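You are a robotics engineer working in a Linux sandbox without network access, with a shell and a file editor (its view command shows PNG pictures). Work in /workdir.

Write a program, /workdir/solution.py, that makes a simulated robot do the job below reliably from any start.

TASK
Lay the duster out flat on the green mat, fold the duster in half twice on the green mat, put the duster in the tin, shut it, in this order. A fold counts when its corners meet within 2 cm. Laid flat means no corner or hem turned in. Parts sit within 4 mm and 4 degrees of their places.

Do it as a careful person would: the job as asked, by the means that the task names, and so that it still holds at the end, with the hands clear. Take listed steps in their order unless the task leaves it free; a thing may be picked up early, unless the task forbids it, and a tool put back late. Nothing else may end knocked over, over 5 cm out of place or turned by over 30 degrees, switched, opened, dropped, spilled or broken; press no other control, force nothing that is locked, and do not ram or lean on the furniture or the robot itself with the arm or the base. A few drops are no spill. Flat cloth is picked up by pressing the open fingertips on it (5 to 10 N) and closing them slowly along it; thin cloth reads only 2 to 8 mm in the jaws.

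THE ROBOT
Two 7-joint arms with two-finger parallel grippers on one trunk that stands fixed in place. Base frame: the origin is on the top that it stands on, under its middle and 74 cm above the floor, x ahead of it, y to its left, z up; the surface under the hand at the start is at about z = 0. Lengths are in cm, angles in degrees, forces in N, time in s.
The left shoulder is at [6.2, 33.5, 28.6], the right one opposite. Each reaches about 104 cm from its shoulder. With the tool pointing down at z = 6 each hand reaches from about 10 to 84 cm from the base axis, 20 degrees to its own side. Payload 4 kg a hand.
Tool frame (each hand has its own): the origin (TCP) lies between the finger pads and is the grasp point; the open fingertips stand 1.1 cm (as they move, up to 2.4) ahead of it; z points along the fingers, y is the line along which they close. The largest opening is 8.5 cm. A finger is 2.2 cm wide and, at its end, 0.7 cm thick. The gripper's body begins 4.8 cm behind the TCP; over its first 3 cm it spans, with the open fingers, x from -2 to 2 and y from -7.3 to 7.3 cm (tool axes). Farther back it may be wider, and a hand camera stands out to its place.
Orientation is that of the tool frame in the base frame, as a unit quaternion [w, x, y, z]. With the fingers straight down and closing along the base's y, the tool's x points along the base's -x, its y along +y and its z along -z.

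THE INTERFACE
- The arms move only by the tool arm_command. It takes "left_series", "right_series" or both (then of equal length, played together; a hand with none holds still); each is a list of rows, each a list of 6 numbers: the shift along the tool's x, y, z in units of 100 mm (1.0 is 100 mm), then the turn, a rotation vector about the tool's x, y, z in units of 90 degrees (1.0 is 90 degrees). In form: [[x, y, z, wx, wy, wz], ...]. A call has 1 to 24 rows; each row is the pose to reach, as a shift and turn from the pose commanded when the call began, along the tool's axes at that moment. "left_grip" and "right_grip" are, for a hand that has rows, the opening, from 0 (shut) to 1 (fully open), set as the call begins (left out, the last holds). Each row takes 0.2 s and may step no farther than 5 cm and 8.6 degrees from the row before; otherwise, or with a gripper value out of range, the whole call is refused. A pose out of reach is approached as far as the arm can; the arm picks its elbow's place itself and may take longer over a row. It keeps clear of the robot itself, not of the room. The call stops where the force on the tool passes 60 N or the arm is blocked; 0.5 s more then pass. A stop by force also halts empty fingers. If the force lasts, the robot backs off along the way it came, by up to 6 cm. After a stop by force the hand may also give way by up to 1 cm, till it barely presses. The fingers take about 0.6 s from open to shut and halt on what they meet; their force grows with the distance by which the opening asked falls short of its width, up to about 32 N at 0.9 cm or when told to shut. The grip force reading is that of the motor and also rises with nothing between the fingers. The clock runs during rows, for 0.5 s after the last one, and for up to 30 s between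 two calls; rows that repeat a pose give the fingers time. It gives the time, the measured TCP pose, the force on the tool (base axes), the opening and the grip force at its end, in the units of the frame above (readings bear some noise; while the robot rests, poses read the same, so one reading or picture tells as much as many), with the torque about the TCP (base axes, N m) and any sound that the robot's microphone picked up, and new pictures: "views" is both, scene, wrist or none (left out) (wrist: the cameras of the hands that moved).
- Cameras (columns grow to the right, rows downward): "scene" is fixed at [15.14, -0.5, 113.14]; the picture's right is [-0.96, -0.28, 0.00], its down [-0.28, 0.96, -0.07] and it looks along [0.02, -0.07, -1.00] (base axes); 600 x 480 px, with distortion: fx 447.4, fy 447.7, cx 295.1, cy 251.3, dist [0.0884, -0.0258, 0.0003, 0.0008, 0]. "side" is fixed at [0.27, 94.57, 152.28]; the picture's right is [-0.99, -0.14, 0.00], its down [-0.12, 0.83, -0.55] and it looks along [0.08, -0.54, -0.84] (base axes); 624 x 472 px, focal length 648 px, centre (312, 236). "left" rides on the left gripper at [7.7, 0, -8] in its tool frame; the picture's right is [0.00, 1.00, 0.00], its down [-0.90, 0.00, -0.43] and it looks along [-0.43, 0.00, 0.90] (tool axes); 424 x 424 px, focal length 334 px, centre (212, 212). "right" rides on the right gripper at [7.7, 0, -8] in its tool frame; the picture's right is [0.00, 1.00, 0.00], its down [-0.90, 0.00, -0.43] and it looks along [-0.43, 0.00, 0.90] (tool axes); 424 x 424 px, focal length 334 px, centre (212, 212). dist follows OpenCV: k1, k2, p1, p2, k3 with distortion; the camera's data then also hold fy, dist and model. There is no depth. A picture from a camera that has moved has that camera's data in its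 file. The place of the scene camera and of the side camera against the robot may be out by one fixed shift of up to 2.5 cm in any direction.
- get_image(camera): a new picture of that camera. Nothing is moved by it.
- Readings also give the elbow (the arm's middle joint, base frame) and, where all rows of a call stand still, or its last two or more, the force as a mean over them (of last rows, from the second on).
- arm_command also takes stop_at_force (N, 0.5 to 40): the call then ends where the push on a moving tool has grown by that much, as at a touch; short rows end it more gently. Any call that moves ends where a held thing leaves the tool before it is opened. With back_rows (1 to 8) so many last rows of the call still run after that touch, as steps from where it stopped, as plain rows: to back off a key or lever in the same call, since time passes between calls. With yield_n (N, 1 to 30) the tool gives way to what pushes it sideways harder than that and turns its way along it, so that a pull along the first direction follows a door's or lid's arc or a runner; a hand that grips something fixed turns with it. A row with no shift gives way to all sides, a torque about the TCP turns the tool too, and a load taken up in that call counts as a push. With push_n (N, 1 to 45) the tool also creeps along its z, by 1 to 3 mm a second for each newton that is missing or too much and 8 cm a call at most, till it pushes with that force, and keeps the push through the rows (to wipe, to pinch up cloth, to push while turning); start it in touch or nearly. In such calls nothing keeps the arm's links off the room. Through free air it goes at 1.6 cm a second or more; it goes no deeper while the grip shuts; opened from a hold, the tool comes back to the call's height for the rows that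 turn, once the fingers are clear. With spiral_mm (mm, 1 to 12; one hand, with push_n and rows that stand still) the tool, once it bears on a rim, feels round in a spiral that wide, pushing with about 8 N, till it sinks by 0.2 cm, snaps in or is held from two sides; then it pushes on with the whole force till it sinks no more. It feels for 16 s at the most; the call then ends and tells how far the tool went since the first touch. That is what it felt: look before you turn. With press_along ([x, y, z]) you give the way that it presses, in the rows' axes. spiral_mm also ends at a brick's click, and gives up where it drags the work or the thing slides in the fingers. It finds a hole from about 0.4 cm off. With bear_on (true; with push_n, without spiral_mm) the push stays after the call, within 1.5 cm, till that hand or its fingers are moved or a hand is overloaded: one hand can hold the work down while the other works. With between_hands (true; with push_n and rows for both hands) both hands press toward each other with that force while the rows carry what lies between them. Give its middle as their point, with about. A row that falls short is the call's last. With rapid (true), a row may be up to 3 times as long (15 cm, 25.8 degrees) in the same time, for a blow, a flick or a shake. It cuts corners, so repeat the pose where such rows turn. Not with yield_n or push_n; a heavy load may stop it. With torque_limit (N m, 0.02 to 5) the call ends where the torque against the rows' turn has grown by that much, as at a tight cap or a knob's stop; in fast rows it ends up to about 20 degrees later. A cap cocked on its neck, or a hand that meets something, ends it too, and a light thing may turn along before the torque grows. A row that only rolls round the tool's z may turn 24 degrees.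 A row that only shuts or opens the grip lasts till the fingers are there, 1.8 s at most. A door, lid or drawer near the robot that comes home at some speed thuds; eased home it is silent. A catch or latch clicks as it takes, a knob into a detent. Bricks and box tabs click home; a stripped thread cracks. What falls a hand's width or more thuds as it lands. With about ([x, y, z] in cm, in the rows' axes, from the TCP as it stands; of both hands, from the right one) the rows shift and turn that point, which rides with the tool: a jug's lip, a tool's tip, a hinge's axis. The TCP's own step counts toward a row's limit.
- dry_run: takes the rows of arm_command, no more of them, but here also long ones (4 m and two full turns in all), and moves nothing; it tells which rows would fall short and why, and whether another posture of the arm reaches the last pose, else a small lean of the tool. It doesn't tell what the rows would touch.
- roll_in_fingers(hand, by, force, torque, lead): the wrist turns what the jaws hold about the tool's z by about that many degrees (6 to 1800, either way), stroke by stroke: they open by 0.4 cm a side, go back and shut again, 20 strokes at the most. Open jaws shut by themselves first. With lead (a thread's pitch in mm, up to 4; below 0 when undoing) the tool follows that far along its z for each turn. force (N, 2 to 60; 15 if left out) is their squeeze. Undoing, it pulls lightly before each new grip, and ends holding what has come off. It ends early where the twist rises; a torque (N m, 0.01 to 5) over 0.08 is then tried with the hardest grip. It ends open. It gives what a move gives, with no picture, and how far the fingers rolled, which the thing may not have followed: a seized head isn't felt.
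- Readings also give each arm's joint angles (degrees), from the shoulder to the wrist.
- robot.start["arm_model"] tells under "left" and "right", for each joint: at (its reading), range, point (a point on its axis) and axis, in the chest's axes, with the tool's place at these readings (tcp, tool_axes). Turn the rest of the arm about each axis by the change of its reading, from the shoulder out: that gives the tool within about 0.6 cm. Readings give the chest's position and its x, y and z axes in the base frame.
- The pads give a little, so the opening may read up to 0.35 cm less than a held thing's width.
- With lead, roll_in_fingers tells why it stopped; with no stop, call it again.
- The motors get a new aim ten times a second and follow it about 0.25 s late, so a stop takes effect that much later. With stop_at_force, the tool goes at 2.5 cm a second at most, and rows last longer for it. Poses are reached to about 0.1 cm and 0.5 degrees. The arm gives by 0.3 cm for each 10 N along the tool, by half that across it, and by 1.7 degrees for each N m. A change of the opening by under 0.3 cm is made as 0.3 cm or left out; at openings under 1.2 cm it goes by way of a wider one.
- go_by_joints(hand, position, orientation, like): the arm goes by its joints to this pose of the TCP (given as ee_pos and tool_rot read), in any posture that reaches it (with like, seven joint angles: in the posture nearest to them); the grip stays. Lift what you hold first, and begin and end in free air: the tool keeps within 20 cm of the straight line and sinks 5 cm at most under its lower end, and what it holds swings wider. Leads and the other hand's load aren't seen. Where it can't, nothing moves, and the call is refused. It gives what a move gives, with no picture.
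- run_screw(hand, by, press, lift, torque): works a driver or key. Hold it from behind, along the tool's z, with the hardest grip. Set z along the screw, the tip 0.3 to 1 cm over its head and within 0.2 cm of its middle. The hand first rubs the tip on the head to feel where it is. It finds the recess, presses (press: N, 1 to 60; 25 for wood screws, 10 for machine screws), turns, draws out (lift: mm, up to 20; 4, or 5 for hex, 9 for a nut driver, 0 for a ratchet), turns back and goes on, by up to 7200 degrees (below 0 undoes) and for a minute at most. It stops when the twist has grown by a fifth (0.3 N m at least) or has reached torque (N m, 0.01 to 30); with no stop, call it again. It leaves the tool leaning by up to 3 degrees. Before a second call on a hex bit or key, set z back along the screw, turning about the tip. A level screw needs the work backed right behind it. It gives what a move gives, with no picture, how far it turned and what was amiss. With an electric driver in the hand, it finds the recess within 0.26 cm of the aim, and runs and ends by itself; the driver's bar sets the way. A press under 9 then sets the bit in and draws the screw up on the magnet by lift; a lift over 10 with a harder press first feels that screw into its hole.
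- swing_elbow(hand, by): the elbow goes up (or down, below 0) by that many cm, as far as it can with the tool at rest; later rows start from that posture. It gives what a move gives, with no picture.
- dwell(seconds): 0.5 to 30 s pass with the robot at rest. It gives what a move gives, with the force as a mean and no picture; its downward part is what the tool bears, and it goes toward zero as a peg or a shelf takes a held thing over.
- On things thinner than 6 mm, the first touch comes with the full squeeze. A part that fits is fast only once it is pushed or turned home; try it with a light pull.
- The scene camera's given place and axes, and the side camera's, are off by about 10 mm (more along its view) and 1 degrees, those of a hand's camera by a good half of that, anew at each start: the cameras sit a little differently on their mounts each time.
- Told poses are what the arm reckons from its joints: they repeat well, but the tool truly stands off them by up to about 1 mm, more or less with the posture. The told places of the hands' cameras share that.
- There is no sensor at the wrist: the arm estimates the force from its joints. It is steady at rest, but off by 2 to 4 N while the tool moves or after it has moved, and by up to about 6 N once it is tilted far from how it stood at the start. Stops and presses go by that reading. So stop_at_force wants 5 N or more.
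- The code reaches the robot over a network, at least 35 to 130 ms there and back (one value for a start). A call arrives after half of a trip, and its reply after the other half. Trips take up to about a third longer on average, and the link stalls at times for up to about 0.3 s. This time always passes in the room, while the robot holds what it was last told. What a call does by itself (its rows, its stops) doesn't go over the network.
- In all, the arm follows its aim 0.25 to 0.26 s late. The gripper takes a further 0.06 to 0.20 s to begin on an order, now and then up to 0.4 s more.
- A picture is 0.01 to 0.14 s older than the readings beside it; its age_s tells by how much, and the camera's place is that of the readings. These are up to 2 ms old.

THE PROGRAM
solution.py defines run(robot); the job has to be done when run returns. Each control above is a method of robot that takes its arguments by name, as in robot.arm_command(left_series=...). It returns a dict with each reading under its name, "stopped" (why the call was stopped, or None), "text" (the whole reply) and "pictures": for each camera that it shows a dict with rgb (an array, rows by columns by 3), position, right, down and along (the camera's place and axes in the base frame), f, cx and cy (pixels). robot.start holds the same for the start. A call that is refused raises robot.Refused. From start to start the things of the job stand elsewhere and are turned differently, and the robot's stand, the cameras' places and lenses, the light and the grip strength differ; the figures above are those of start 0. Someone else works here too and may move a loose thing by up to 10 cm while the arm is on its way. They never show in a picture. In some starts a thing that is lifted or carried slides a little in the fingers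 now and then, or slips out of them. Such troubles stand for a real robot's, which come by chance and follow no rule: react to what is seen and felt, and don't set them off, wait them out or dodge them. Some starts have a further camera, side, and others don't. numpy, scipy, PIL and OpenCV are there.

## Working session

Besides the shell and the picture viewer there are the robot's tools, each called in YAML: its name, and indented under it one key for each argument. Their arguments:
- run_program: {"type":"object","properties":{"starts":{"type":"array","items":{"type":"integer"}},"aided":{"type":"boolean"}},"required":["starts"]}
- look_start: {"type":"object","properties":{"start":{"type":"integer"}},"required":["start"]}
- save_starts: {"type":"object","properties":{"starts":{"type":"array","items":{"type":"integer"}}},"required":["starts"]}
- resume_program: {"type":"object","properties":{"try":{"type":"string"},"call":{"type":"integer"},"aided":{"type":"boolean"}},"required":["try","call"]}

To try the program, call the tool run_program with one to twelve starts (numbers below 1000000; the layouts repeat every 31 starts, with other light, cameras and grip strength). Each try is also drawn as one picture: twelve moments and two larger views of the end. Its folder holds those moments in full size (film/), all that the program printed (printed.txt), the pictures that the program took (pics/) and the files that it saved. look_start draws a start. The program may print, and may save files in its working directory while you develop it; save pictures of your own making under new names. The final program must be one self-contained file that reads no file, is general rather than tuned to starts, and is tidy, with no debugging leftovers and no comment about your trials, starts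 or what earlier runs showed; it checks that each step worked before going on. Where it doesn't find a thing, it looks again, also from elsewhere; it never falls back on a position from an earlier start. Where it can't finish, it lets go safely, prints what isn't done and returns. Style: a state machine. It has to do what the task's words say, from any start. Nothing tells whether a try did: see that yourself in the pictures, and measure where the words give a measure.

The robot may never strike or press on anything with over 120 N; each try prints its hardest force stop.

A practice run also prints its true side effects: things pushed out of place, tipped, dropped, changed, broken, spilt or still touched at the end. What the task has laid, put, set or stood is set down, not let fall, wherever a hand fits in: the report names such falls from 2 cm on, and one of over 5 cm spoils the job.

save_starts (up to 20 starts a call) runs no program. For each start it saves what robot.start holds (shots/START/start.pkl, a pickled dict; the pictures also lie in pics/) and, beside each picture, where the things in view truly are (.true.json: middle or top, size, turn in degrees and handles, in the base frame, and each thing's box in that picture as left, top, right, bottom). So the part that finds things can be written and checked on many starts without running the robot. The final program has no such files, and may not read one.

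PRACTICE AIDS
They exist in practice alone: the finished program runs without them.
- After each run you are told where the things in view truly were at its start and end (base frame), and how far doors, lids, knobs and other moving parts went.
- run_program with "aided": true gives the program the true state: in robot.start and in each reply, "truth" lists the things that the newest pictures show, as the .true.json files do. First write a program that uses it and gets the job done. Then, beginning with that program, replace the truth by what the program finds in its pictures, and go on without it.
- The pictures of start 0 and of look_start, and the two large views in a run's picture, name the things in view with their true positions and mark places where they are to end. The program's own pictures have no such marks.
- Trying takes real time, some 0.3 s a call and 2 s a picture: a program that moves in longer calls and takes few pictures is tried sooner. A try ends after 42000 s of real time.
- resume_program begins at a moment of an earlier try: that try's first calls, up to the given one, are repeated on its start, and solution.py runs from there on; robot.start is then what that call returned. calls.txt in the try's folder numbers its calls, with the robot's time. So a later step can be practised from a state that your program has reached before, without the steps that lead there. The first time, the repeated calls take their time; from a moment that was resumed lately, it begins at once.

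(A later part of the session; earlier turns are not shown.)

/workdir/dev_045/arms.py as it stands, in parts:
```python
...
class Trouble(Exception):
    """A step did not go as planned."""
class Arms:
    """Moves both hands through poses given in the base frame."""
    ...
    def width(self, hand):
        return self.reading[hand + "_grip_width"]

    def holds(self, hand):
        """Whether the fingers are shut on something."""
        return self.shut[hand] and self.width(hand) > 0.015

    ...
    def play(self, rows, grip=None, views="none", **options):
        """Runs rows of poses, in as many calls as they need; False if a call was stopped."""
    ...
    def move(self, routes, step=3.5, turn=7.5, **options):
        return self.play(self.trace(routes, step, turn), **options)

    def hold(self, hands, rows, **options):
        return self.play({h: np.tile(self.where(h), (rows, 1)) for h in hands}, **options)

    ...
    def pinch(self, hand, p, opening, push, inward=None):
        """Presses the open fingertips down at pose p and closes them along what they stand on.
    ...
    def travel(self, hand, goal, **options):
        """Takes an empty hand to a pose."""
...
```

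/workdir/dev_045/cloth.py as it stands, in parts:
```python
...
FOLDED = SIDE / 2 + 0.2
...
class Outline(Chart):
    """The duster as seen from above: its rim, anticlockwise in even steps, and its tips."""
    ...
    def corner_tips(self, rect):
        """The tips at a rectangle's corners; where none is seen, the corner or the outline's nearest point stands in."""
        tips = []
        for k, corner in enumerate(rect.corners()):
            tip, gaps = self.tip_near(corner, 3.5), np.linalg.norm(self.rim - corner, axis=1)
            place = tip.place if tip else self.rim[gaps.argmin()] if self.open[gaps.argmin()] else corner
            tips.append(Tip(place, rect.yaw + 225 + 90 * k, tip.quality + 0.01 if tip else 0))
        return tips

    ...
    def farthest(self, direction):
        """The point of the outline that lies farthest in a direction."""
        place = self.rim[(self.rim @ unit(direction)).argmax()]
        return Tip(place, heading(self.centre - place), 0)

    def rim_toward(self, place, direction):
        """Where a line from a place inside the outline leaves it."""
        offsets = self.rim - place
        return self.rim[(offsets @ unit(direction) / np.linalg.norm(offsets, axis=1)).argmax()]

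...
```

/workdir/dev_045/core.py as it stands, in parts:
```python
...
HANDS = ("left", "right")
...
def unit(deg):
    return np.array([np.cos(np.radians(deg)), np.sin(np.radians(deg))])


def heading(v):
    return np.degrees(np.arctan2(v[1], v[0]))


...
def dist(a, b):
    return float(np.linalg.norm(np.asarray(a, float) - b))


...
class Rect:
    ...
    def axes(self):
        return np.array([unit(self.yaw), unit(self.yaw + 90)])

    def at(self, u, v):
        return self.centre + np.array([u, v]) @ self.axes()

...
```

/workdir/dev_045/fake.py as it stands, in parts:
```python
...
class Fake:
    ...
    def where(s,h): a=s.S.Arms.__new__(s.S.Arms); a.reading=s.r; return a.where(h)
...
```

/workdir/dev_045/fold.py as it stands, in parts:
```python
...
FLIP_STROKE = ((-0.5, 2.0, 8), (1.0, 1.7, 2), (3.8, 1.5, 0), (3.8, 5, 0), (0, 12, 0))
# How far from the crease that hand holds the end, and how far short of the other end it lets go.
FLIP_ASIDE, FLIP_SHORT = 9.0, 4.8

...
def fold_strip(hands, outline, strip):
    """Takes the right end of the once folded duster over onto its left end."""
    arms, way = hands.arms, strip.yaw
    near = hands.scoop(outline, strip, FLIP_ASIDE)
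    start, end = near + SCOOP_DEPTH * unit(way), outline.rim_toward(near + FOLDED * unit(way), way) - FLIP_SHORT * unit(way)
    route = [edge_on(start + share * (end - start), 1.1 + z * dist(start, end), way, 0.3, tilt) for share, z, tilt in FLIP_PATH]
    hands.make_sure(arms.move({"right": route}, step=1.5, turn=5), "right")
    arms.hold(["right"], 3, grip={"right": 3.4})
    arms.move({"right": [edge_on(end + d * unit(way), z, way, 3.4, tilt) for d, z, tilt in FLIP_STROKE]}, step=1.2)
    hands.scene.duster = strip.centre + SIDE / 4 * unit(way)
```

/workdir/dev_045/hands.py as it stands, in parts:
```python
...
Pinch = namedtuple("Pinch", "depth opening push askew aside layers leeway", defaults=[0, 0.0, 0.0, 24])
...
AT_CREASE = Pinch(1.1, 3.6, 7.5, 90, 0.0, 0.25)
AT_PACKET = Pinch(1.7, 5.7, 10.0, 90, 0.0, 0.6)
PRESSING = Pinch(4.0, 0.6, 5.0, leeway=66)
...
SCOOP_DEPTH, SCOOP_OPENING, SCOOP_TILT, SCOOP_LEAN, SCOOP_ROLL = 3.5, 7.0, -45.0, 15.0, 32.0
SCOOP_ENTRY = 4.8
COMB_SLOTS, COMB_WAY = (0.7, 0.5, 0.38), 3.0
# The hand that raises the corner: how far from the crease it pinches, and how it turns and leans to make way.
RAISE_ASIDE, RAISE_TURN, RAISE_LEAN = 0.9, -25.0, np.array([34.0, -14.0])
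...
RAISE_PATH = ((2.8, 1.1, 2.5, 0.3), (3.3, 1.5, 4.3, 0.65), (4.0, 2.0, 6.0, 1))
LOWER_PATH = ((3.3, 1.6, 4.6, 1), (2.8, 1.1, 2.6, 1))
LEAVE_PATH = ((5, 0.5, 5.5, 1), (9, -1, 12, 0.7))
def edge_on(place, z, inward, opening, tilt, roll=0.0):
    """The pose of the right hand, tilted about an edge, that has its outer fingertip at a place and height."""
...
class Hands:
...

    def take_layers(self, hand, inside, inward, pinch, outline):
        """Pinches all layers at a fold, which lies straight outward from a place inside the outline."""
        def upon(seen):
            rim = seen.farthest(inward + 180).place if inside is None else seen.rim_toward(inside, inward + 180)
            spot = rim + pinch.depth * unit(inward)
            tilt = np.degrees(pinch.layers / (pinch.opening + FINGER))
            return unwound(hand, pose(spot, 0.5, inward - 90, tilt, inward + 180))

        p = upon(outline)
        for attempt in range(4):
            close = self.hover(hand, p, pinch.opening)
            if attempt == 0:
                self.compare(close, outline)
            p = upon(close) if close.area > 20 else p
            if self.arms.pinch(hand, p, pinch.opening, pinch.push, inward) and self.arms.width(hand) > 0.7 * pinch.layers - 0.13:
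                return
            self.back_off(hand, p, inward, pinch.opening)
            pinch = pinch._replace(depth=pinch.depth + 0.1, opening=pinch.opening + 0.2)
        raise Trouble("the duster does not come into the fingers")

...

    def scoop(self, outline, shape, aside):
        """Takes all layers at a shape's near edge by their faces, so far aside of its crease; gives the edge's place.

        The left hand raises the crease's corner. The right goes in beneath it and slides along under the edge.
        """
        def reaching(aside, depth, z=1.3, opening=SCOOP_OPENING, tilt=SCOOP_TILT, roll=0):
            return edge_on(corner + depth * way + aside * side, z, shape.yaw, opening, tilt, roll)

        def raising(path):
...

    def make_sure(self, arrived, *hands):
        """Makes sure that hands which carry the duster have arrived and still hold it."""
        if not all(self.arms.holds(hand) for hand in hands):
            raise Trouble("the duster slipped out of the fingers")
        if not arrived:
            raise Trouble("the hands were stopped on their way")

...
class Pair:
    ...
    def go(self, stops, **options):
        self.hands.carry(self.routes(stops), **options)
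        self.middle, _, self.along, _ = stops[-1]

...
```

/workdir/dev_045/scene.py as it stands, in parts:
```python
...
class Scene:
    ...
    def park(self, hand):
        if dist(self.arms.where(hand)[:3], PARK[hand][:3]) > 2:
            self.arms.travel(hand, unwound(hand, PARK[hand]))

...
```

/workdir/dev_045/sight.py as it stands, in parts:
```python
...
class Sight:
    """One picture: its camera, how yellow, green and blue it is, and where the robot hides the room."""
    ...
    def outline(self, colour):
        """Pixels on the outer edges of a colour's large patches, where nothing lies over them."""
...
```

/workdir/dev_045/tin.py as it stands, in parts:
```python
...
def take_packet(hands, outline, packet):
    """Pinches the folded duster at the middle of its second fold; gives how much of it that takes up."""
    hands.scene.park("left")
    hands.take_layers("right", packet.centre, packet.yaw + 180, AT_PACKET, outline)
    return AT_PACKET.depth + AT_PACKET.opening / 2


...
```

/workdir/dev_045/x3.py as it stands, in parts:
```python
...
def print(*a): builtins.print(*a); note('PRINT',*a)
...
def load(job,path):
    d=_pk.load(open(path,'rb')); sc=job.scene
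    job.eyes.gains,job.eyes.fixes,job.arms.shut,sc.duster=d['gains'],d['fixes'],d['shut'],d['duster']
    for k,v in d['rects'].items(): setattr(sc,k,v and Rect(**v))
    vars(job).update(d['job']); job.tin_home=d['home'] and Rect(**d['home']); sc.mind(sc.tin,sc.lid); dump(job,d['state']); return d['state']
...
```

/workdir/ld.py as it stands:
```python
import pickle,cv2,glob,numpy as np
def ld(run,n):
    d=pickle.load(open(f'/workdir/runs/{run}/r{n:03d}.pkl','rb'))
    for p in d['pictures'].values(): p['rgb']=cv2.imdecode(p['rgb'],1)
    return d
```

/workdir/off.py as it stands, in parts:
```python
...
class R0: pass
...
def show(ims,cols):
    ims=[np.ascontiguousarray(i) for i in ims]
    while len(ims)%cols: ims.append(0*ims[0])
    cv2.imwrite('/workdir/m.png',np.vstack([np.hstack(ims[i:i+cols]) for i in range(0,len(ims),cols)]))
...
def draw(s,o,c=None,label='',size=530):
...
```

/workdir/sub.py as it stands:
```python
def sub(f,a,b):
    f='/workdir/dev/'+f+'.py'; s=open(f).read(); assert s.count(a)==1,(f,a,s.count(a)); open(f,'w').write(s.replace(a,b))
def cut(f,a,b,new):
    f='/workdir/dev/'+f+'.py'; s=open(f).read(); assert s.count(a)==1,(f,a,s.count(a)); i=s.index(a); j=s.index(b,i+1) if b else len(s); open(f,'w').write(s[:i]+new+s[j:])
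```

```bash
cd /workdir; cat dev/sight.py | sed -n 95,206p; cat dev/scene.py; cat sub.py; cat off.py
```

```text
        self.xy = np.stack(np.meshgrid(steps, steps), -1) + self.origin
        points = np.dstack([self.xy, np.full(self.xy.shape[:2], z)])
        coloured, visible = np.array([s.sample(points, colour, blue_hides) for s in sights]).swapaxes(0, 1)
        self.seen = visible.any(0)
        self.seen[[0, -1]] = self.seen[:, [0, -1]] = False
        self.mask = self.seen & (coloured | ~visible).all(0)

    def places(self, cells):
        return self.origin + np.asarray(cells) * self.cell

    def read(self, grid, xy):
        cells = np.clip(np.round((np.asarray(xy) - self.origin) / self.cell).astype(int), 0, len(grid) - 1)
        return grid[cells[..., 1], cells[..., 0]]

    def disc(self, radius):
        n = int(round(radius / self.cell))
        return np.uint8(np.hypot(*np.mgrid[-n:n + 1, -n:n + 1]) <= n + 0.3)

    def keep_largest(self, gap):
        """Drops all but the largest patch, with its narrow gaps and its holes filled."""
        closed = cv2.morphologyEx(np.uint8(self.mask), cv2.MORPH_CLOSE, self.disc(gap))
        patches = cv2.findContours(closed, cv2.RETR_EXTERNAL, cv2.CHAIN_APPROX_NONE)[0]
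        self.rim, filled = np.zeros((0, 2)), np.zeros_like(closed)
        if patches:
            rim = max(patches, key=cv2.contourArea)
            self.rim = self.places(rim[:, 0])
            cv2.drawContours(filled, [rim], 0, 1, -1)
        self.mask = filled > 0
        self.area = self.mask.sum() * self.cell**2
        return self


def bounding(points, top=0.0):
    centre, size, yaw = cv2.minAreaRect(np.float32(points))
    return Rect(centre, yaw, size, top)


def calibrate(sights, mat):
    """The mat, and each hand camera's small offset on its mount, from the mat's edges in several sights."""
    edges = [(hand, s, s.outline("green")) for hand, s in sights]
    edges = [(hand, s, e[abs(mat.outside(s.ground(e, mat.top))) < 2.5]) for hand, s, e in edges]

    def unpack(v):
        return Rect(v[:2], v[2], v[3:5], mat.top), {"left": v[5:11], "right": v[11:]}

    def misfit(v, limit):
        rect, fixes = unpack(v)
        parts = [v[5:] / np.tile(MOUNT_ERROR, 2), [7 * (rect.size.mean() - MAT_SIDE)]]
        for hand, s, e in edges:
            s.correct(fixes[hand])
            parts.append(limit * np.tanh(rect.outside(s.ground(e, rect.top)) / limit) / 0.6)
        return np.hstack(parts)

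    v = np.r_[mat.centre, mat.yaw, mat.size, np.zeros(12)]
    for limit in (2.0, 0.3):
        v = least_squares(misfit, v, args=(limit,), max_nfev=40).x
    return unpack(v)


def find_squares(sights, side, centre, reach, least):
    """Blue squares near a place, best first, each with whether it has a knob in its middle."""
    chart, cloth = (Chart(sights, colour, centre, reach + side, 0.5, 2.0, False) for colour in ("blue", "yellow"))
    plain = chart.seen & ~chart.mask & ~cloth.mask
    votes = np.float32(chart.mask) - plain
    offsets = np.stack(np.meshgrid(*[np.arange(-32, 33) * chart.cell] * 2), -1)
    yaws, scores = np.arange(0, 90, 6), []
    for yaw in yaws:
        outside = Rect((0, 0), yaw, side).outside(offsets)
        kernel = (outside < 0) - 0.5 * ((outside > 1) & (outside < 3.5))
        scores.append(cv2.filter2D(votes, -1, kernel / (outside < 0).sum(), borderType=cv2.BORDER_CONSTANT))
    scores, found = np.array(scores) * (np.linalg.norm(chart.xy - centre, axis=-1) < reach), []
    while len(found) < 2 and scores.max() > least:
        k, row, column = np.unravel_index(scores.argmax(), scores.shape)
        square = Rect(chart.xy[row, column], yaws[k], side)
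        scores[:, square.outside(chart.xy) < 0.35 * side] = 0
        middle = np.linalg.norm(chart.xy - square.centre, axis=-1) < 4
        found.append((square, (middle & plain).sum() * chart.cell**2 > 2))
    return found


def knob_in(sight, centre, reach):
    """The place of the roundest knob-sized gap in a blue patch, or None."""
    chart, cloth = (Chart([sight], colour, centre, reach, 0.15, 6.5, False) for colour in ("blue", "yellow"))
    blue = cv2.morphologyEx(np.uint8(chart.mask), cv2.MORPH_CLOSE, chart.disc(0.4))
    count, labels = cv2.connectedComponents(1 - blue, connectivity=4)
    knobs = []
    for gap in (labels == k for k in range(1, count)):
        area = gap.sum() * chart.cell**2
        if 2.5 < area < 13 and cloth.mask[gap].mean() < 0.3:
            middle, radius = cv2.minEnclosingCircle(np.float32(chart.xy[gap]))
            knobs.append((area / (np.pi * radius**2), middle))
    roundness, middle = max(knobs, default=(0, None))
    return np.array(middle) if roundness > 0.55 else None


def fit_box(sights, guess, top):
    """Fits the outline of a blue box to the sights; gives it with the share of its outline that fits."""
    levels = np.linspace(0, top, 5)
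    rays = np.hstack([[s.ground(e, z) for z in levels] for s in sights for e in [s.outline("blue")]])
    rays = rays[:, abs(guess.outside(rays).min(0)) < 2.5]
    if rays.shape[1] < 30:
        return guess, 0.0

    def misfit(v):
        return np.r_[Rect(v[:2], v[2], v[3]).outside(rays).min(0), v[3] - guess.size[0]]

    v = np.r_[guess.centre, guess.yaw, guess.size[0]]
    for scale in (0.6, 0.08):
        v = least_squares(misfit, v, loss="cauchy", f_scale=scale, max_nfev=40).x
    box = Rect(v[:2], v[2], v[3], top)
    fitting = rays[-1, abs(misfit(v)[:-1]) < 0.2] - box.centre
    return box, len(np.unique(np.degrees(np.arctan2(fitting[:, 1], fitting[:, 0])) // 15)) / 24


# ---------------------------------------------------------------- the things

PARK = {"left": pose((20, 62), 31, 60), "right": pose((46, -36), 24, 0)}
ROOM = [Rect((115, 0), 0, (100, 400), 200), Rect((0, -111), 0, (400, 100), 200), Rect((50, 92), 0, (28, 100), 32)]
SEARCH = np.array([(36, -20), (42, 4), (30, -40), (18, -14), (24, 18)], float)
TIN_SIDE, TIN_HEIGHT, TIN_WALL = 18.6, 5.0, 0.5
LID_HEIGHT = 1.5


class Scene:
    """Finds the things and keeps where they were last seen."""

    def __init__(self, arms, eyes):
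        self.arms, self.eyes = arms, eyes
        self.mat = self.tin = self.lid = self.duster = None
        self.mind()

    def mind(self, *boxes):
        """Sets which boxes the arms keep clear of, besides the room."""
        self.arms.boxes = ROOM + list(boxes)

    def park(self, hand):
        if dist(self.arms.where(hand)[:3], PARK[hand][:3]) > 2:
            self.arms.travel(hand, unwound(hand, PARK[hand]))

    def overview(self, colour, least):
        """A colour's largest patch on the work top, from the fixed camera, if need be with the arms aside."""
        for aside in ((), HANDS):
            for hand in aside:
                self.park(hand)
            chart = Chart([self.eyes.snap("scene")], colour, (25, -10), 48, 0.5).keep_largest(2.0)
            if chart.area > least:
                return chart
        return None

    def find_mat(self):
        """Finds the mat, and by it how the hand cameras sit on their mounts."""
        seen = self.overview("green", 700)
        if seen is None:
            raise Trouble("the mat is not in sight")
        rough = bounding(seen.rim, 0.2)
        corner = max(rough.corners(), key=lambda c: c[0] - c[1])
        near = corner + (rough.centre - corner) * 0.35
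        views = {"left": ((near, 32, 8, -140), (near, 26, 8, 50), (rough.centre, 56, 18, -40)),
                 "right": ((rough.centre, 56, 18, 70), (near, 26, 8, -30), (near, 32, 8, 170))}
        sights = []
        for hand, places in views.items():
            self.park(OTHER[hand])
            sights += [(hand, self.eyes.look(hand, *place)) for place in places]
        wide = Chart([sights[2][1], sights[3][1]], "green", rough.centre, 35, 0.4).keep_largest(1.5)
        if wide.area < 700:
            raise Trouble("the mat is not in sight")
        mat, fixes = calibrate(sights, bounding(wide.rim, 0.2))
        self.mat = mat.facing(0)
        self.eyes.fixes.update(fixes)

    def find_boxes(self):
        """Finds the tin and its lid, from as many places as that takes."""
        self.park("left")
        sights = []
        for place in SEARCH:
            sights.append(self.eyes.look("right", place, 62, 20))
            found = {knob: square for square, knob in find_squares(sights, TIN_SIDE, (30, -15), 45, 0.45)}
            if len(found) == 2:
                self.tin, self.lid = fit_box(sights, found[False], TIN_HEIGHT)[0], fit_box(sights, found[True], LID_HEIGHT)[0]
                return self.mind(self.tin, self.lid)
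        raise Trouble("the tin and its lid are not both in sight")

    def measure(self, box):
        """Looks closely at a box that was seen before, and follows it if it has been moved."""
        self.park("left")
        for turn in (None, None, 120):
            sight = self.eyes.look("right", box.centre, 32 + box.top, 12, turn and self.arms.where("right")[3] + turn)
            before = box.centre
            if self.follow(box, [sight]) > 0.6 and dist(box.centre, before) < 4:
                return sight
        self.find_boxes()
        raise Trouble("the tin or its lid was not where it had been")

    def find_knob(self):
        """The place of the lid's knob, however the lid lies, as seen from straight above."""
        self.park("left")
        for place in ((self.tin.centre + self.lid.centre) / 2, self.tin.centre, self.lid.centre, *SEARCH):
            for height, reach in ((56, 28), (32, 9)):
                place = place if place is None else knob_in(self.eyes.look("right", place, height, reach / 2), place, reach)
            if place is not None:
                return place
        raise Trouble("the lid is not in sight")

    @staticmethod
    def follow(box, sights):
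        """Fits a box's place to sights; gives the share of its outline that they bear out."""
        guesses = [box] + [square for square, _ in find_squares(sights, TIN_SIDE, box.centre, 13, 0.15)[:1]]
        fit, share = max((fit_box(sights, guess, box.top) for guess in guesses), key=lambda f: f[1])
        if share > 0.25:
            box.centre, box.yaw = fit.centre, nearest(fit.yaw, box.yaw, 90)
        return share

    def find_duster(self):
        """The duster's outline, from as many places as it takes to see nearly all of it."""
        if self.duster is None:
            seen = self.overview("yellow", 40)
            self.duster = SEARCH[0] if seen is None else seen.rim.mean(0)
        hand = "left" if self.duster[1] < -8 and self.duster[0] < 25 else "right"
        self.park(OTHER[hand])
        sights, places = [], list(SEARCH)
        while len(sights) < 3 and places:
            yaw = self.arms.where(hand)[3] + 110 if sights else None
            sights.append(self.eyes.look(hand, self.duster, 48, 16, yaw))
            outline = Outline(sights, self.duster, 30)
            if outline.area < 60:
                sights, self.duster = [], places.pop(0)
                continue
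            self.duster = outline.centre
            if outline.open.mean() > 0.95:
                break
        if not sights:
            self.duster = None
            raise Trouble("the duster is not in sight")
        return outline

    def support(self, xy):
        """The height of what cloth lies on at a place."""
        return self.lid.top if self.lid.outside(xy) < 1 else 0.0
def sub(f,a,b):
    f='/workdir/dev/'+f+'.py'; s=open(f).read(); assert s.count(a)==1,(f,a,s.count(a)); open(f,'w').write(s.replace(a,b))
def cut(f,a,b,new):
    f='/workdir/dev/'+f+'.py'; s=open(f).read(); assert s.count(a)==1,(f,a,s.count(a)); i=s.index(a); j=s.index(b,i+1) if b else len(s); open(f,'w').write(s[:i]+new+s[j:])
import glob,re,sys,time
from ld import *
exec(''.join(open(f'/workdir/dev/{n}.py').read() for n in ('core','sight','cloth','arms','eyes')))
class R0: pass
def nums(run): return sorted(int(f[-7:-4]) for f in glob.glob(f'/workdir/runs/{run}/r*.pkl'))
def replay(run,fixes=None,only=None):
    r=R0(); r.start=ld(run,0); a=Arms(r); e=Eyes(r,a); out={}
    if fixes: e.fixes.update(fixes)
    if r.start['time']>1:
        import pickle; e.gains=pickle.load(open(f'/workdir/cal{run.split("start")[1]}.pkl','rb'))[0]
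    for n in nums(run)[1:]:
        if only and n not in only: continue
        d=ld(run,n)
        if 'left_ee_pos' in d: a.reading=d
        for c,p in d['pictures'].items():
            s=Sight(p,e.gains[c],e.fixes[c],e.hiding(c),a.width(c) if c in HANDS else None); s.rgb=p['rgb']; s.cam=c; s.truth={t['name']:t for t in d.get('truth',[])}; s.n=n
            out[n,c]=s
    return out,{t['name']:t for t in r.start.get('truth',[])}
def calib(run):
    S,T=replay(run); L=list(S.values())
    ch=Chart([L[2],L[5]],'green',(15,15),40,0.4).keep_largest(1.5); m0=bounding(ch.rim,0.2)
    mat,fx=calibrate([(s.cam,s) for s in L[1:8]],m0)
    for s in L[1:]: s.correct(fx[s.cam])
    return L,T
def topdown(s,ch,z=0.3):
    at=s.pixels(np.dstack([ch.xy,np.full(ch.xy.shape[:2],z)])).astype(np.float32)
    return cv2.remap(s.rgb[:,:,::-1],at,None,cv2.INTER_CUBIC)
def px(ch,p): return tuple(int(v) for v in np.round((np.asarray(p)[:2]-ch.origin)/ch.cell))
def show(ims,cols):
    ims=[np.ascontiguousarray(i) for i in ims]
    while len(ims)%cols: ims.append(0*ims[0])
    cv2.imwrite('/workdir/m.png',np.vstack([np.hstack(ims[i:i+cols]) for i in range(0,len(ims),cols)]))
def upright(im): return np.ascontiguousarray(im.transpose(1,0,2)[::-1,::-1])
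def draw(s,o,c=None,label='',size=530):
    im=upright(topdown(s,o)); k=size/len(im); im=cv2.resize(im,(size,size),interpolation=cv2.INTER_CUBIC)
    P=lambda p:tuple(int(v) for v in (size-(np.asarray(p)[:2]-o.origin)/o.cell*k-k/2)[::-1])
    for p,op in zip(o.rim[::3],o.open[::3]): cv2.circle(im,P(p),0,(255,0,0) if op else (0,0,255),-1)
    if c is not None:
        for i,p in enumerate(c): cv2.circle(im,P(p),2,(255,255,255),-1);cv2.putText(im,str(i),P(p),0,.45,(255,255,255),1)
    for t in o.tips:
        cv2.line(im,P(t.place),P(t.place+2*unit(t.inward)),(0,0,255),1); cv2.putText(im,f'{t.quality:.2f}',P(t.place-1.5*unit(t.inward)),0,.4,(0,0,200),1)
    cv2.putText(im,label,(3,14),0,.5,(0,0,255),1)
    return im
```

```bash
cd /workdir; python3 - <<'E'
from sub import *
sub('cloth','''    def rim_toward(self''','''    def inset(self, direction, depth):
        """The place that lies farthest in a direction of all that are at least so deep inside the outline."""
        depths = cv2.distanceTransform(np.uint8(self.mask), cv2.DIST_L2, cv2.DIST_MASK_PRECISE) * self.cell
        places = self.xy[depths >= min(depth, depths.max())]
        return places[(places @ unit(direction)).argmax()]

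    def rim_toward(self''')
E
cat > t33.py <<'E'
from off import *
import pickle
ims=[]
for run,n in (('045_start155',38),('043_start125',38),('045_start157',39),('045_start161',39),('043_start139',38),('043_start146',39),('045_start160',39),('045_start165',43)):
    st=pickle.load(open(sorted(glob.glob(f'runs/{run}/state*.pk'))[-1],'rb'))
    d=ld(run,n); r=R0(); r.start=d; a=Arms(r); c=[k for k in d['pictures'] if k in HANDS][0]; p=d['pictures'][c]
    s=Sight(p,st['gains'][c],st['fixes'][c],((),()),a.width(c)); s.rgb=p['rgb']; t={t['name']:t for t in d.get('truth',[])}.get('duster')
    o=Outline([s],t['centre'][:2],16); size=440; im=draw(s,o,np.array(t['own_corners']),run,size); k=size/len(o.mask)
    P=lambda p:tuple(int(v) for v in (size-(np.asarray(p)[:2]-o.origin)/o.cell*k-k/2)[::-1])
    for dr,dp,col in ((65,3.6,(0,255,0)),(65,4.0,(255,0,255))):
        q=o.inset(dr,dp); u=unit(heading(o.centre-q)); v=np.array([-u[1],u[0]])
        for sg in (1,-1): cv2.line(im,P(q+sg*2.1*v-1.1*u),P(q+sg*2.1*v+1.1*u),col,2)
        cv2.circle(im,P(q),2,col,-1); print(run,q.round(1),round(heading(u)),round(dist(q,t['own_corners'][3][:2]),1))
    ims.append(im)
show(ims,4)
E
python3 t33.py
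```

```text
045_start155 [13.  -6.9] -105 5.0
045_start155 [12.8 -7.6] -105 5.7
043_start125 [ 9.5 -8. ] -115 2.3
043_start125 [ 9.6 -8.6] -118 2.8
045_start157 [11.8 -8.8] -125 3.8
045_start157 [11.4 -9.1] -123 4.3
045_start161 [14.7 -9.7] -125 3.9
045_start161 [ 14.7 -10.3] -128 4.5
043_start139 [11.9 -9.8] -109 2.7
043_start139 [ 12.  -10.3] -111 3.1
043_start146 [ 11.5 -11.2] -122 5.2
043_start146 [ 11.5 -11.8] -125 5.8
045_start160 [10.  -8.9] -102 5.4
045_start160 [ 9.8 -9.4] -101 6.0
045_start165 [ 13.8 -10.8] -133 6.6
045_start165 [ 13.5 -11.9] -139 7.7
```

View /workdir/m.png

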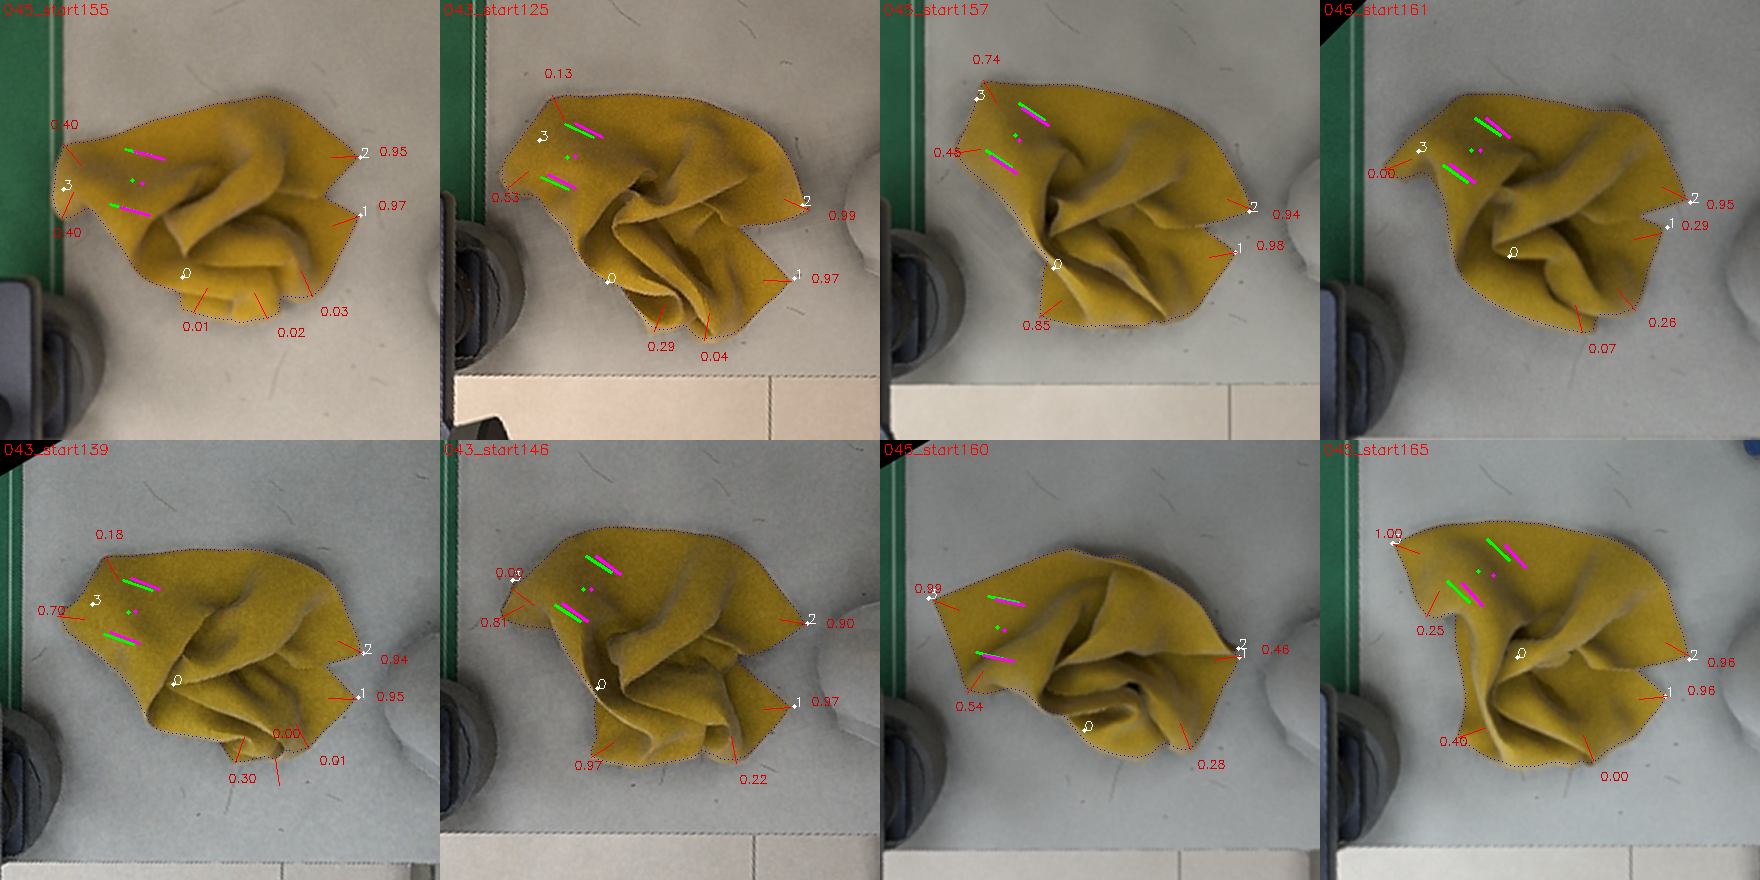

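```bash
cd /workdir; python3 - <<'E'
from sub import *
sub('hands','''SCOOP_ENTRY = 4.8
COMB_SLOTS, COMB_WAY = (0.7, 0.5, 0.38), 3.0
''','''# How far from the crease it goes in, where it closes to a slot that combs the layers out, and where it grips them.
SCOOP_ENTRY, COMB_START, COMB_END, COMB_SLOT = 4.8, 6.6, 10.0, 0.42
''')
sub('hands','AT_PACKET = Pinch(1.7, 5.7, 10.0,','AT_PACKET = Pinch(1.7, 5.7, 15.0,')
cut('hands','    def scoop(self','    def make_sure','''    def scoop(self, outline, shape):
        """Takes all layers at a shape's near edge by their faces; gives the place on that edge where it holds them.

        The left hand raises the crease's corner. The right goes in beneath it and slides along under the edge.
        """
        def reaching(aside, depth=SCOOP_DEPTH, z=1.3, opening=SCOOP_OPENING, tilt=SCOOP_TILT, roll=0):
            return edge_on(corner + depth * way + aside * side, z, shape.yaw, opening, tilt, roll)

        def raising(path):
            return [np.r_[corner + depth * way + aside * side, z, yaw + share * RAISE_TURN, share * RAISE_LEAN @ shape.axes()]
                    for depth, aside, z, share in path]

        def close(aside, *widths):
            for width in widths:
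                arms.play({"right": np.tile(reaching(aside, opening=max(width, 0.3)), (3, 1))}, grip={"right": width})

        arms, (way, side) = self.arms, shape.axes()
        corner = outline.rim_toward(shape.at(0, COMB_END - FOLDED / 2), shape.yaw + 180) - COMB_END * side
        entry = [reaching(SCOOP_ENTRY, depth, z, tilt=tilt, roll=SCOOP_ROLL)
                 for depth, z, tilt in ((-13, 9, -12), (-4, 2.5, -38), (-1.5, 1.3, SCOOP_TILT), (SCOOP_DEPTH, 1.3, SCOOP_TILT))]
        arms.travel("right", entry[0], grip={"right": SCOOP_OPENING})
        self.take_layers("left", corner + 6 * way + RAISE_ASIDE * side, shape.yaw, AT_CREASE, outline)
        yaw, aside = arms.where("left")[3], COMB_END
        self.make_sure(arms.move({"left": raising(RAISE_PATH)}, step=1.0, turn=4), "left")
        under = (arms.move({"right": entry[1:3]}, step=2.0, stop_at_force=15)
                 and arms.move({"right": entry[3]}, step=1.0, stop_at_force=15))
        slide = [reaching((SCOOP_ENTRY + COMB_START) / 2, roll=SCOOP_ROLL / 2), reaching(COMB_START)]
        arms.move({"left": raising(LOWER_PATH), "right": slide if under else entry[0]}, step=0.8, turn=4)
        if under:
            close(COMB_START, 4.5, 2.5, 1.2, COMB_SLOT)
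            arms.move({"right": reaching(aside, opening=COMB_SLOT)}, step=0.6, stop_at_force=8)
            aside += (arms.where("right") - reaching(aside, opening=COMB_SLOT))[:2] @ side
            close(aside, 0)
        arms.hold(["left"], 2, grip={"left": 2.4})
        arms.move({"left": raising(LEAVE_PATH)})
        self.scene.park("left")
        if not arms.holds("right") or arms.width("right") < 0.15:
            if under:
                close(aside, 2.5)
                away = [reaching(aside, depth, z, 2.5, tilt) for depth, z, tilt in ((-1, 1.5, -42), (-3, 5, -30), (-3, 11, 0))]
                arms.move({"right": away}, step=1.2)
            raise Trouble("the duster's edge does not come between the fingers")
        return corner + aside * side

''')
sub('fold','hands.scoop(outline, strip, FLIP_ASIDE)','hands.scoop(outline, strip)')
sub('fold','''# How far from the crease that hand holds the end, and how far short of the other end it lets go.
FLIP_ASIDE, FLIP_SHORT = 9.0, 4.8''','''# How far short of the other end it lets go.
FLIP_SHORT = 4.8''')
sub('hands','''    def take_layers(self, hand, inside, inward, pinch, outline):
        """Pinches all layers at a fold, which lies straight outward from a place inside the outline."""
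        def upon(seen):
            rim = seen.farthest(inward + 180).place if inside is None else seen.rim_toward(inside, inward + 180)
            spot = rim + pinch.depth * unit(inward)
''','''    def take_layers(self, hand, inside, inward, pinch, outline, thick=0.0):
        """Pinches all layers at a fold, which lies straight outward from a place inside the outline.

        The first two pinches are kept only if they are at least so thick.
        """
        def upon(seen):
            spot = seen.rim_toward(inside, inward + 180) + pinch.depth * unit(inward)
''')
sub('hands','''            if self.arms.pinch(hand, p, pinch.opening, pinch.push, inward) and self.arms.width(hand) > 0.7 * pinch.layers - 0.13:
''','''            least = max(0.7 * pinch.layers - 0.13, thick * (attempt < 2))
            if self.arms.pinch(hand, p, pinch.opening, pinch.push, inward) and self.arms.width(hand) > least:
''')
sub('tin','packet.yaw + 180, AT_PACKET, outline)','packet.yaw + 180, AT_PACKET, outline, thick=0.6)')
sub('cloth','place = tip.place if tip else self.rim','place = tip.place if tip and tip.quality > 0.3 else self.rim')
E
cat dev/st9.py; cat dev/fake.py; cat mk.sh ff.sh
```

```text
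STARTS=[int(s) for s in '155 157 158 160 161 162 163 165 167 169 173 181'.split()]
def idx(): return STARTS.index(startno()) if startno() in STARTS else startno()%12
LIMIT.update(t=900,real=3700)
_begin=begin
def begin(robot):
    global AT_PACKET,FLIP_ASIDE
    AT_PACKET=AT_PACKET._replace(push=[10.,15.][idx()//2%2])
    FLIP_ASIDE=[8.0,9.0][idx()%2]
    return _begin(robot)
_take_packet=take_packet
def take_packet(hands,outline,packet):
    note('>> S%d'%(idx()//2%2)); return _take_packet(hands,outline,packet)
watch(None,'straighten_strip',True)
_p2=Arms.play
def play2(self,rows,*a,**k):
    if LIMIT.get('look')==2 and VIEWS and not a and 'views' not in k and list(rows)==['right'] and rows['right'][-1][2]<8 and 'push_n' not in k: k['views']='wrist'
    return _p2(self,rows,*a,**k)
Arms.play=play2
def looking(name,level):
    f=getattr(Job,name)
    def g(self):
        LIMIT['look']=level; note('>> V aside',FLIP_ASIDE,'layers',FLIP_SHORT)
        try: return f(self)
        finally: LIMIT['look']=0
    setattr(Job,name,g)
looking('fold_twice',2); looking('stow',1)
_so=Job.start_over
def start_over(self):
    print('START OVER')
    if self.arms.reading['time']>450: raise Enough
    return _so(self)
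Job.start_over=start_over
if os.environ.get('V')=='2':
    def run(robot):
        job=begin(robot); job.find_things(); job.make_room(); job.scene.duster=np.array([24,15.]); job.fold_twice(); job.scene.duster=np.array([24,22.])
        job.robot._r.poly=Rect((24.7,22),0,14.2).corners(); job.put_back(); job.stow()
# kinematic stand-in for the robot with a crude renderer, to check plans offline:  fake.py LAYOUT
import numpy as np,pickle,copy,sys,cv2,json,time
from scipy.spatial.transform import Rotation as Rot
class Fake:
    class Refused(Exception): pass
    def __init__(s,n,S,flat=None):
        s.S=S; start=pickle.load(open(f'/workdir/shots/{n}/start.pkl','rb')); T={t['name']:t for t in json.load(open(f'/workdir/shots/{n}/pics/000_scene.true.json'))['things']}
        s.pics=start['pictures']; s.r={k:v for k,v in start.items() if k not in('pictures','arm_model')}; s.r.update(stopped=None,text=''); s.t=0
        s.tin=S.Rect(T['tin']['centre'],T['tin']['yaw'],18.6,5); s.lid=S.Rect(T['tin lid']['centre'],T['tin lid']['yaw'],18.8,1.5)
        c=np.array(T['duster']['own_corners'])[:,:2]; d=c[3]-c[2]; d/=np.linalg.norm(d); n_=np.array([d[1],-d[0]]); m=(c[2]+c[3])/2
        s.poly=np.array([c[2],c[2]+6*(d+n_),m+7*n_,c[3]+6*(n_-d),c[3],c[3]-6*(n_+d),m-8*n_,c[2]+6*(d-n_)]); s.own=[6,7,0,4]
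        if flat: s.poly=S.Rect(flat[:2],flat[2],flat[3:5]).corners(); s.own=[0,1,2,3]
        s.rng=np.random.default_rng(n); s.held={}; s.start=s.reply(['scene','left','right'])
    def picture(s,c):
        S=s.S; p=dict(s.pics[c])
        if c in S.HANDS:
            P,R=s.tcp(c); p.update(position=(P+R@[7.7,0,-8]).tolist(),right=R[:,1].tolist(),down=(R@[-.9026,0,-.4305]).tolist(),along=(R@[-.4305,0,.9026]).tolist())
        p.pop('dist',None); H,W=p['rgb'].shape[:2]; v,u=np.indices((H,W)); A=np.array([p['right'],p['down'],p['along']])
        ray=np.dstack([(u-p['cx'])/p['f'],(v-p['cy'])/p.get('fy',p['f']),np.ones((H,W))])@A; o=np.array(p['position'])
        g=lambda z:o[:2]+ray[...,:2]*((z-o[2])/np.minimum(ray[...,2:],-1e-3))
        im=np.full((H,W,3),150,np.uint8); im[S.Rect((15,17),0,(36.6,37.6)).outside(g(.2))<0]=(40,100,65)
        for z in(0,2.5,5): im[s.tin.outside(g(z))<0]=(30,50,105)
        G=np.zeros((1400,1400),np.uint8); cv2.fillPoly(G,[np.int32((s.poly+60)*10)],1); q=np.clip((g(.3)+60)*10+.5,0,1399).astype(int); im[(G[q[...,1],q[...,0]]>0)&((s.tin.outside(g(5))<-.5)|(s.tin.outside(s.poly.mean(0))>0))]=(170,130,20)
        for z in(s.lid.top-1.5,s.lid.top): im[s.lid.outside(g(z))<0]=(30,50,105)
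        im[np.linalg.norm(g(s.lid.top+1.2)-s.lid.centre,axis=-1)<1.4]=160
        p['rgb']=im; return p
    def tcp(s,h): w,x,y,z=s.r[h+'_tool_rot']; return np.array(s.r[h+'_ee_pos']),Rot.from_quat([x,y,z,w]).as_matrix()
    def where(s,h): a=s.S.Arms.__new__(s.S.Arms); a.reading=s.r; return a.where(h)
    def reply(s,cams):
        s.r['time']=round(s.t,1)
        return dict(copy.deepcopy(s.r),pictures={c:s.picture(c) for c in cams},truth=[dict(name='duster',centre=s.poly.mean(0).tolist(),own_corners=np.c_[s.poly[s.own],[.3]*4].round(1).tolist(),top_z=1,lies_open=.5),dict(name='tin',top=0)]+[dict(name=k,centre=b.centre.round(2).tolist(),yaw=b.yaw,tilt=0) for k,b in(('tin',s.tin),('tin lid',s.lid))] if cams else [])
    def _set(s,h,p,R):
        S=s.S; x,y,z,w=Rot.from_matrix(R).as_quat(); s.r[h+'_ee_pos']=p.round(2).tolist(); s.r[h+'_tool_rot']=[w,x,y,z]
        q,e,_=S.posture(h,s.where(h)); s.r[h+'_joint angles']=(q[0]*S.MIRROR[h]).tolist(); s.r[h+'_elbow']=e[0].tolist()
    def arm_command(s,**k):
        S=s.S; s.top=0; s.r['stopped']=None; hs=[h for h in S.HANDS if h+'_series' in k]; old={h:s.where(h) for h in hs}
        for h in hs:
            rows=np.array(k[h+'_series']); p,R=s.tcp(h); z=np.vstack([np.zeros(6),rows]); m=3 if k.get('rapid') else 1
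            Q=Rot.from_rotvec(z[:,3:]*90,degrees=True); w=old[h]
            if len(rows)>24 or np.linalg.norm(np.diff(z[:,:3],axis=0),axis=1).max()>.5*m or np.degrees((Q[:-1].inv()*Q[1:]).magnitude()).max()>8.6*m: raise s.Refused('step')
            if h+'_grip' in k:
                s.r[h+'_grip_width']=k[h+'_grip']*8.5
                if k[h+'_grip']>.05: s.held.pop(h,None)
                elif h not in s.held:
                    if w[2]<1.9 and cv2.pointPolygonTest(np.float32(s.poly),tuple(map(float,w[:2])),True)>-.5: s.held[h]='poly'
                    elif np.linalg.norm(w[:2]-s.lid.centre)<1.5: s.held[h]='lid'
                    elif abs(s.tin.outside(w[:2]))<1.5: s.held[h]='tin'
                if h in s.held: s.r[h+'_grip_width']=dict(poly=1.2 if cv2.contourArea(np.float32(s.poly))<450 and len(s.poly)==4 else .22,tin=.4,lid=2.5)[s.held[h]]
            for r in rows: s._set(h,p+R@r[:3]*10,R@Rot.from_rotvec(r[3:]*90,degrees=True).as_matrix()); s.top=max(s.top,s.where(h)[2])
            floor={'tin':2.2,'lid':1.7+4.3*(S.dist(s.where(h)[:2],s.tin.centre)<3)}.get(s.held.get(h),.3)
            if 'stop_at_force' in k and s.where(h)[2]<floor: p,R=s.tcp(h); s._set(h,p+[0,0,floor-s.where(h)[2]],R); s.r['stopped']='force'
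            if 'push_n' in k and h+'_grip' not in k and h not in s.held and S.dist(old[h][:2],s.where(h)[:2])>.5:
                w=s.where(h); t=np.radians(np.clip(w[3]-old[h][3],-2,9)); s.poly=(s.poly-old[h][:2])@np.array([[np.cos(t),np.sin(t)],[-np.sin(t),np.cos(t)]])+w[:2]
        cloth=[h for h in s.held if s.held[h]=='poly']
        if len(cloth)==2 and len(hs)==2:
            a,b=s.where('left'),s.where('right'); m=(a+b)[:2]/2; d=(a-b)[:2]/S.dist(a[:2],b[:2]); n=np.array([d[1],-d[0]]); mv=m-(old['left']+old['right'])[:2]/2
            if abs(mv@n)>2: s.dirn=n*np.sign(mv@n)
            if max(a[2],b[2])>1.9 and abs(mv@n)>0: s.high=max(s.top,getattr(s,'high',0))
            wide=S.dist(a[:2],b[:2])>17; rnd=lambda k:s.rng.normal(size=2)*k
            if min(a[2],b[2])<3.8 and getattr(s,'high',0)>8:
                if s.high>28: r=S.Rect(m-9.4*s.dirn+rnd(1),S.heading(d)+rnd(3)[0],27.7)
                elif wide: r=S.Rect(m-5.2*s.dirn+rnd(.5),S.heading(d)+rnd(1.5)[0],(28,14.2))
                elif s.high>18: r=S.Rect(s.tin.centre,s.tin.yaw,14.2)
                else: r=S.Rect(m-5.2*s.dirn+rnd(.5),S.heading(d)+rnd(2)[0],14.2)
                s.poly=r.corners(); s.own=[0,1,2,3]; s.high=0
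        else:
            for h in hs:
                if h in s.held:
                    w=s.where(h); t=np.radians(w[3]-old[h][3]); R=np.array([[np.cos(t),np.sin(t)],[-np.sin(t),np.cos(t)]])
                    if s.held[h]=='poly':
                        area=cv2.contourArea(np.float32(s.poly))
                        if len(s.poly)==4 and area<250:
                            if s.tin.outside(w[:2])<0 and w[2]<4: s.poly=S.Rect(s.tin.centre,s.tin.yaw,14.2).corners()
                        elif len(s.poly)==4 and area<450:
                            if s.top>8 and 1.8<w[2]<4: s.poly=S.Rect(w[:2]+[0,2.2],0,14.2).corners()
                        elif len(cloth)==1 and S.dist(w[:2],old[h][:2])>12:
                            u=S.unit(-95+s.rng.normal()*8); v=np.array([-u[1],u[0]]); c=w[:2]
                            u=S.unit(-108+s.rng.normal()*5); v=np.array([-u[1],u[0]]); s.poly=np.array([c-2*u,c+8*u-4*v,c+22*u-9*v,c+36*u,c+20*u+16*v,c+14*u+10*v,c+9*u+5*v]); s.own=[0,2,3,4]
                    else:
                        b=getattr(s,s.held[h]); b.centre=(b.centre-old[h][:2])@R+w[:2]; b.yaw+=np.degrees(t)
                        if s.held[h]=='lid': b.top+=w[2]-old[h][2]
        s.t+=len(rows)*.2+.6; v=k.get('views','none')
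        return s.reply((hs if v in('wrist','both') else [])+(['scene'] if v in('scene','both') else []))
    def go_by_joints(s,hand,position,orientation,like):
        w,x,y,z=orientation; s.r[hand+'_joint angles']=like; s._set(hand,np.array(position),Rot.from_quat([x,y,z,w]).as_matrix()); return s.reply([])
    def dwell(s,seconds): s.t+=seconds; return s.reply([])
    def get_image(s,camera): r=s.reply([camera]); return dict(time=None,pictures=r['pictures'],text='',truth=r['truth'])
if __name__=='__main__':
    import os; sys.path.insert(0,'/workdir'); import solution as S
    n=int(sys.argv[1]); d=f'/workdir/runs/fake_start{n}'; os.system(f'rm -rf {d}; mkdir -p {d}'); os.chdir(d)
    f=Fake(n%31,S,[float(v) for v in sys.argv[2:]]); t=time.process_time(); S.run(f); print('sim',round(f.t),'cpu',round(time.process_time()-t))
cd /workdir/dev; cat core.py sight.py cloth.py arms.py eyes.py scene.py hands.py flat.py fold.py tin.py main.py > ../final.py
if [ -n "$1" ]; then cat ../final.py spy.py x3.py $1.py > ../solution.py; else cp ../final.py ../solution.py; fi; cd ..; python3 -m py_compile solution.py
for n in "$@"; do (V=1 timeout 550 python3 dev/fake.py $n 2>&1 | grep -v '^[0-9]' | sed 's/^STATE //' | cut -c1-150 | uniq | tail -22 | tr '\n' ';' > /tmp/f$n.txt) & done; wait; for n in "$@"; do echo "[$n] $(cat /tmp/f$n.txt)"; done
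```

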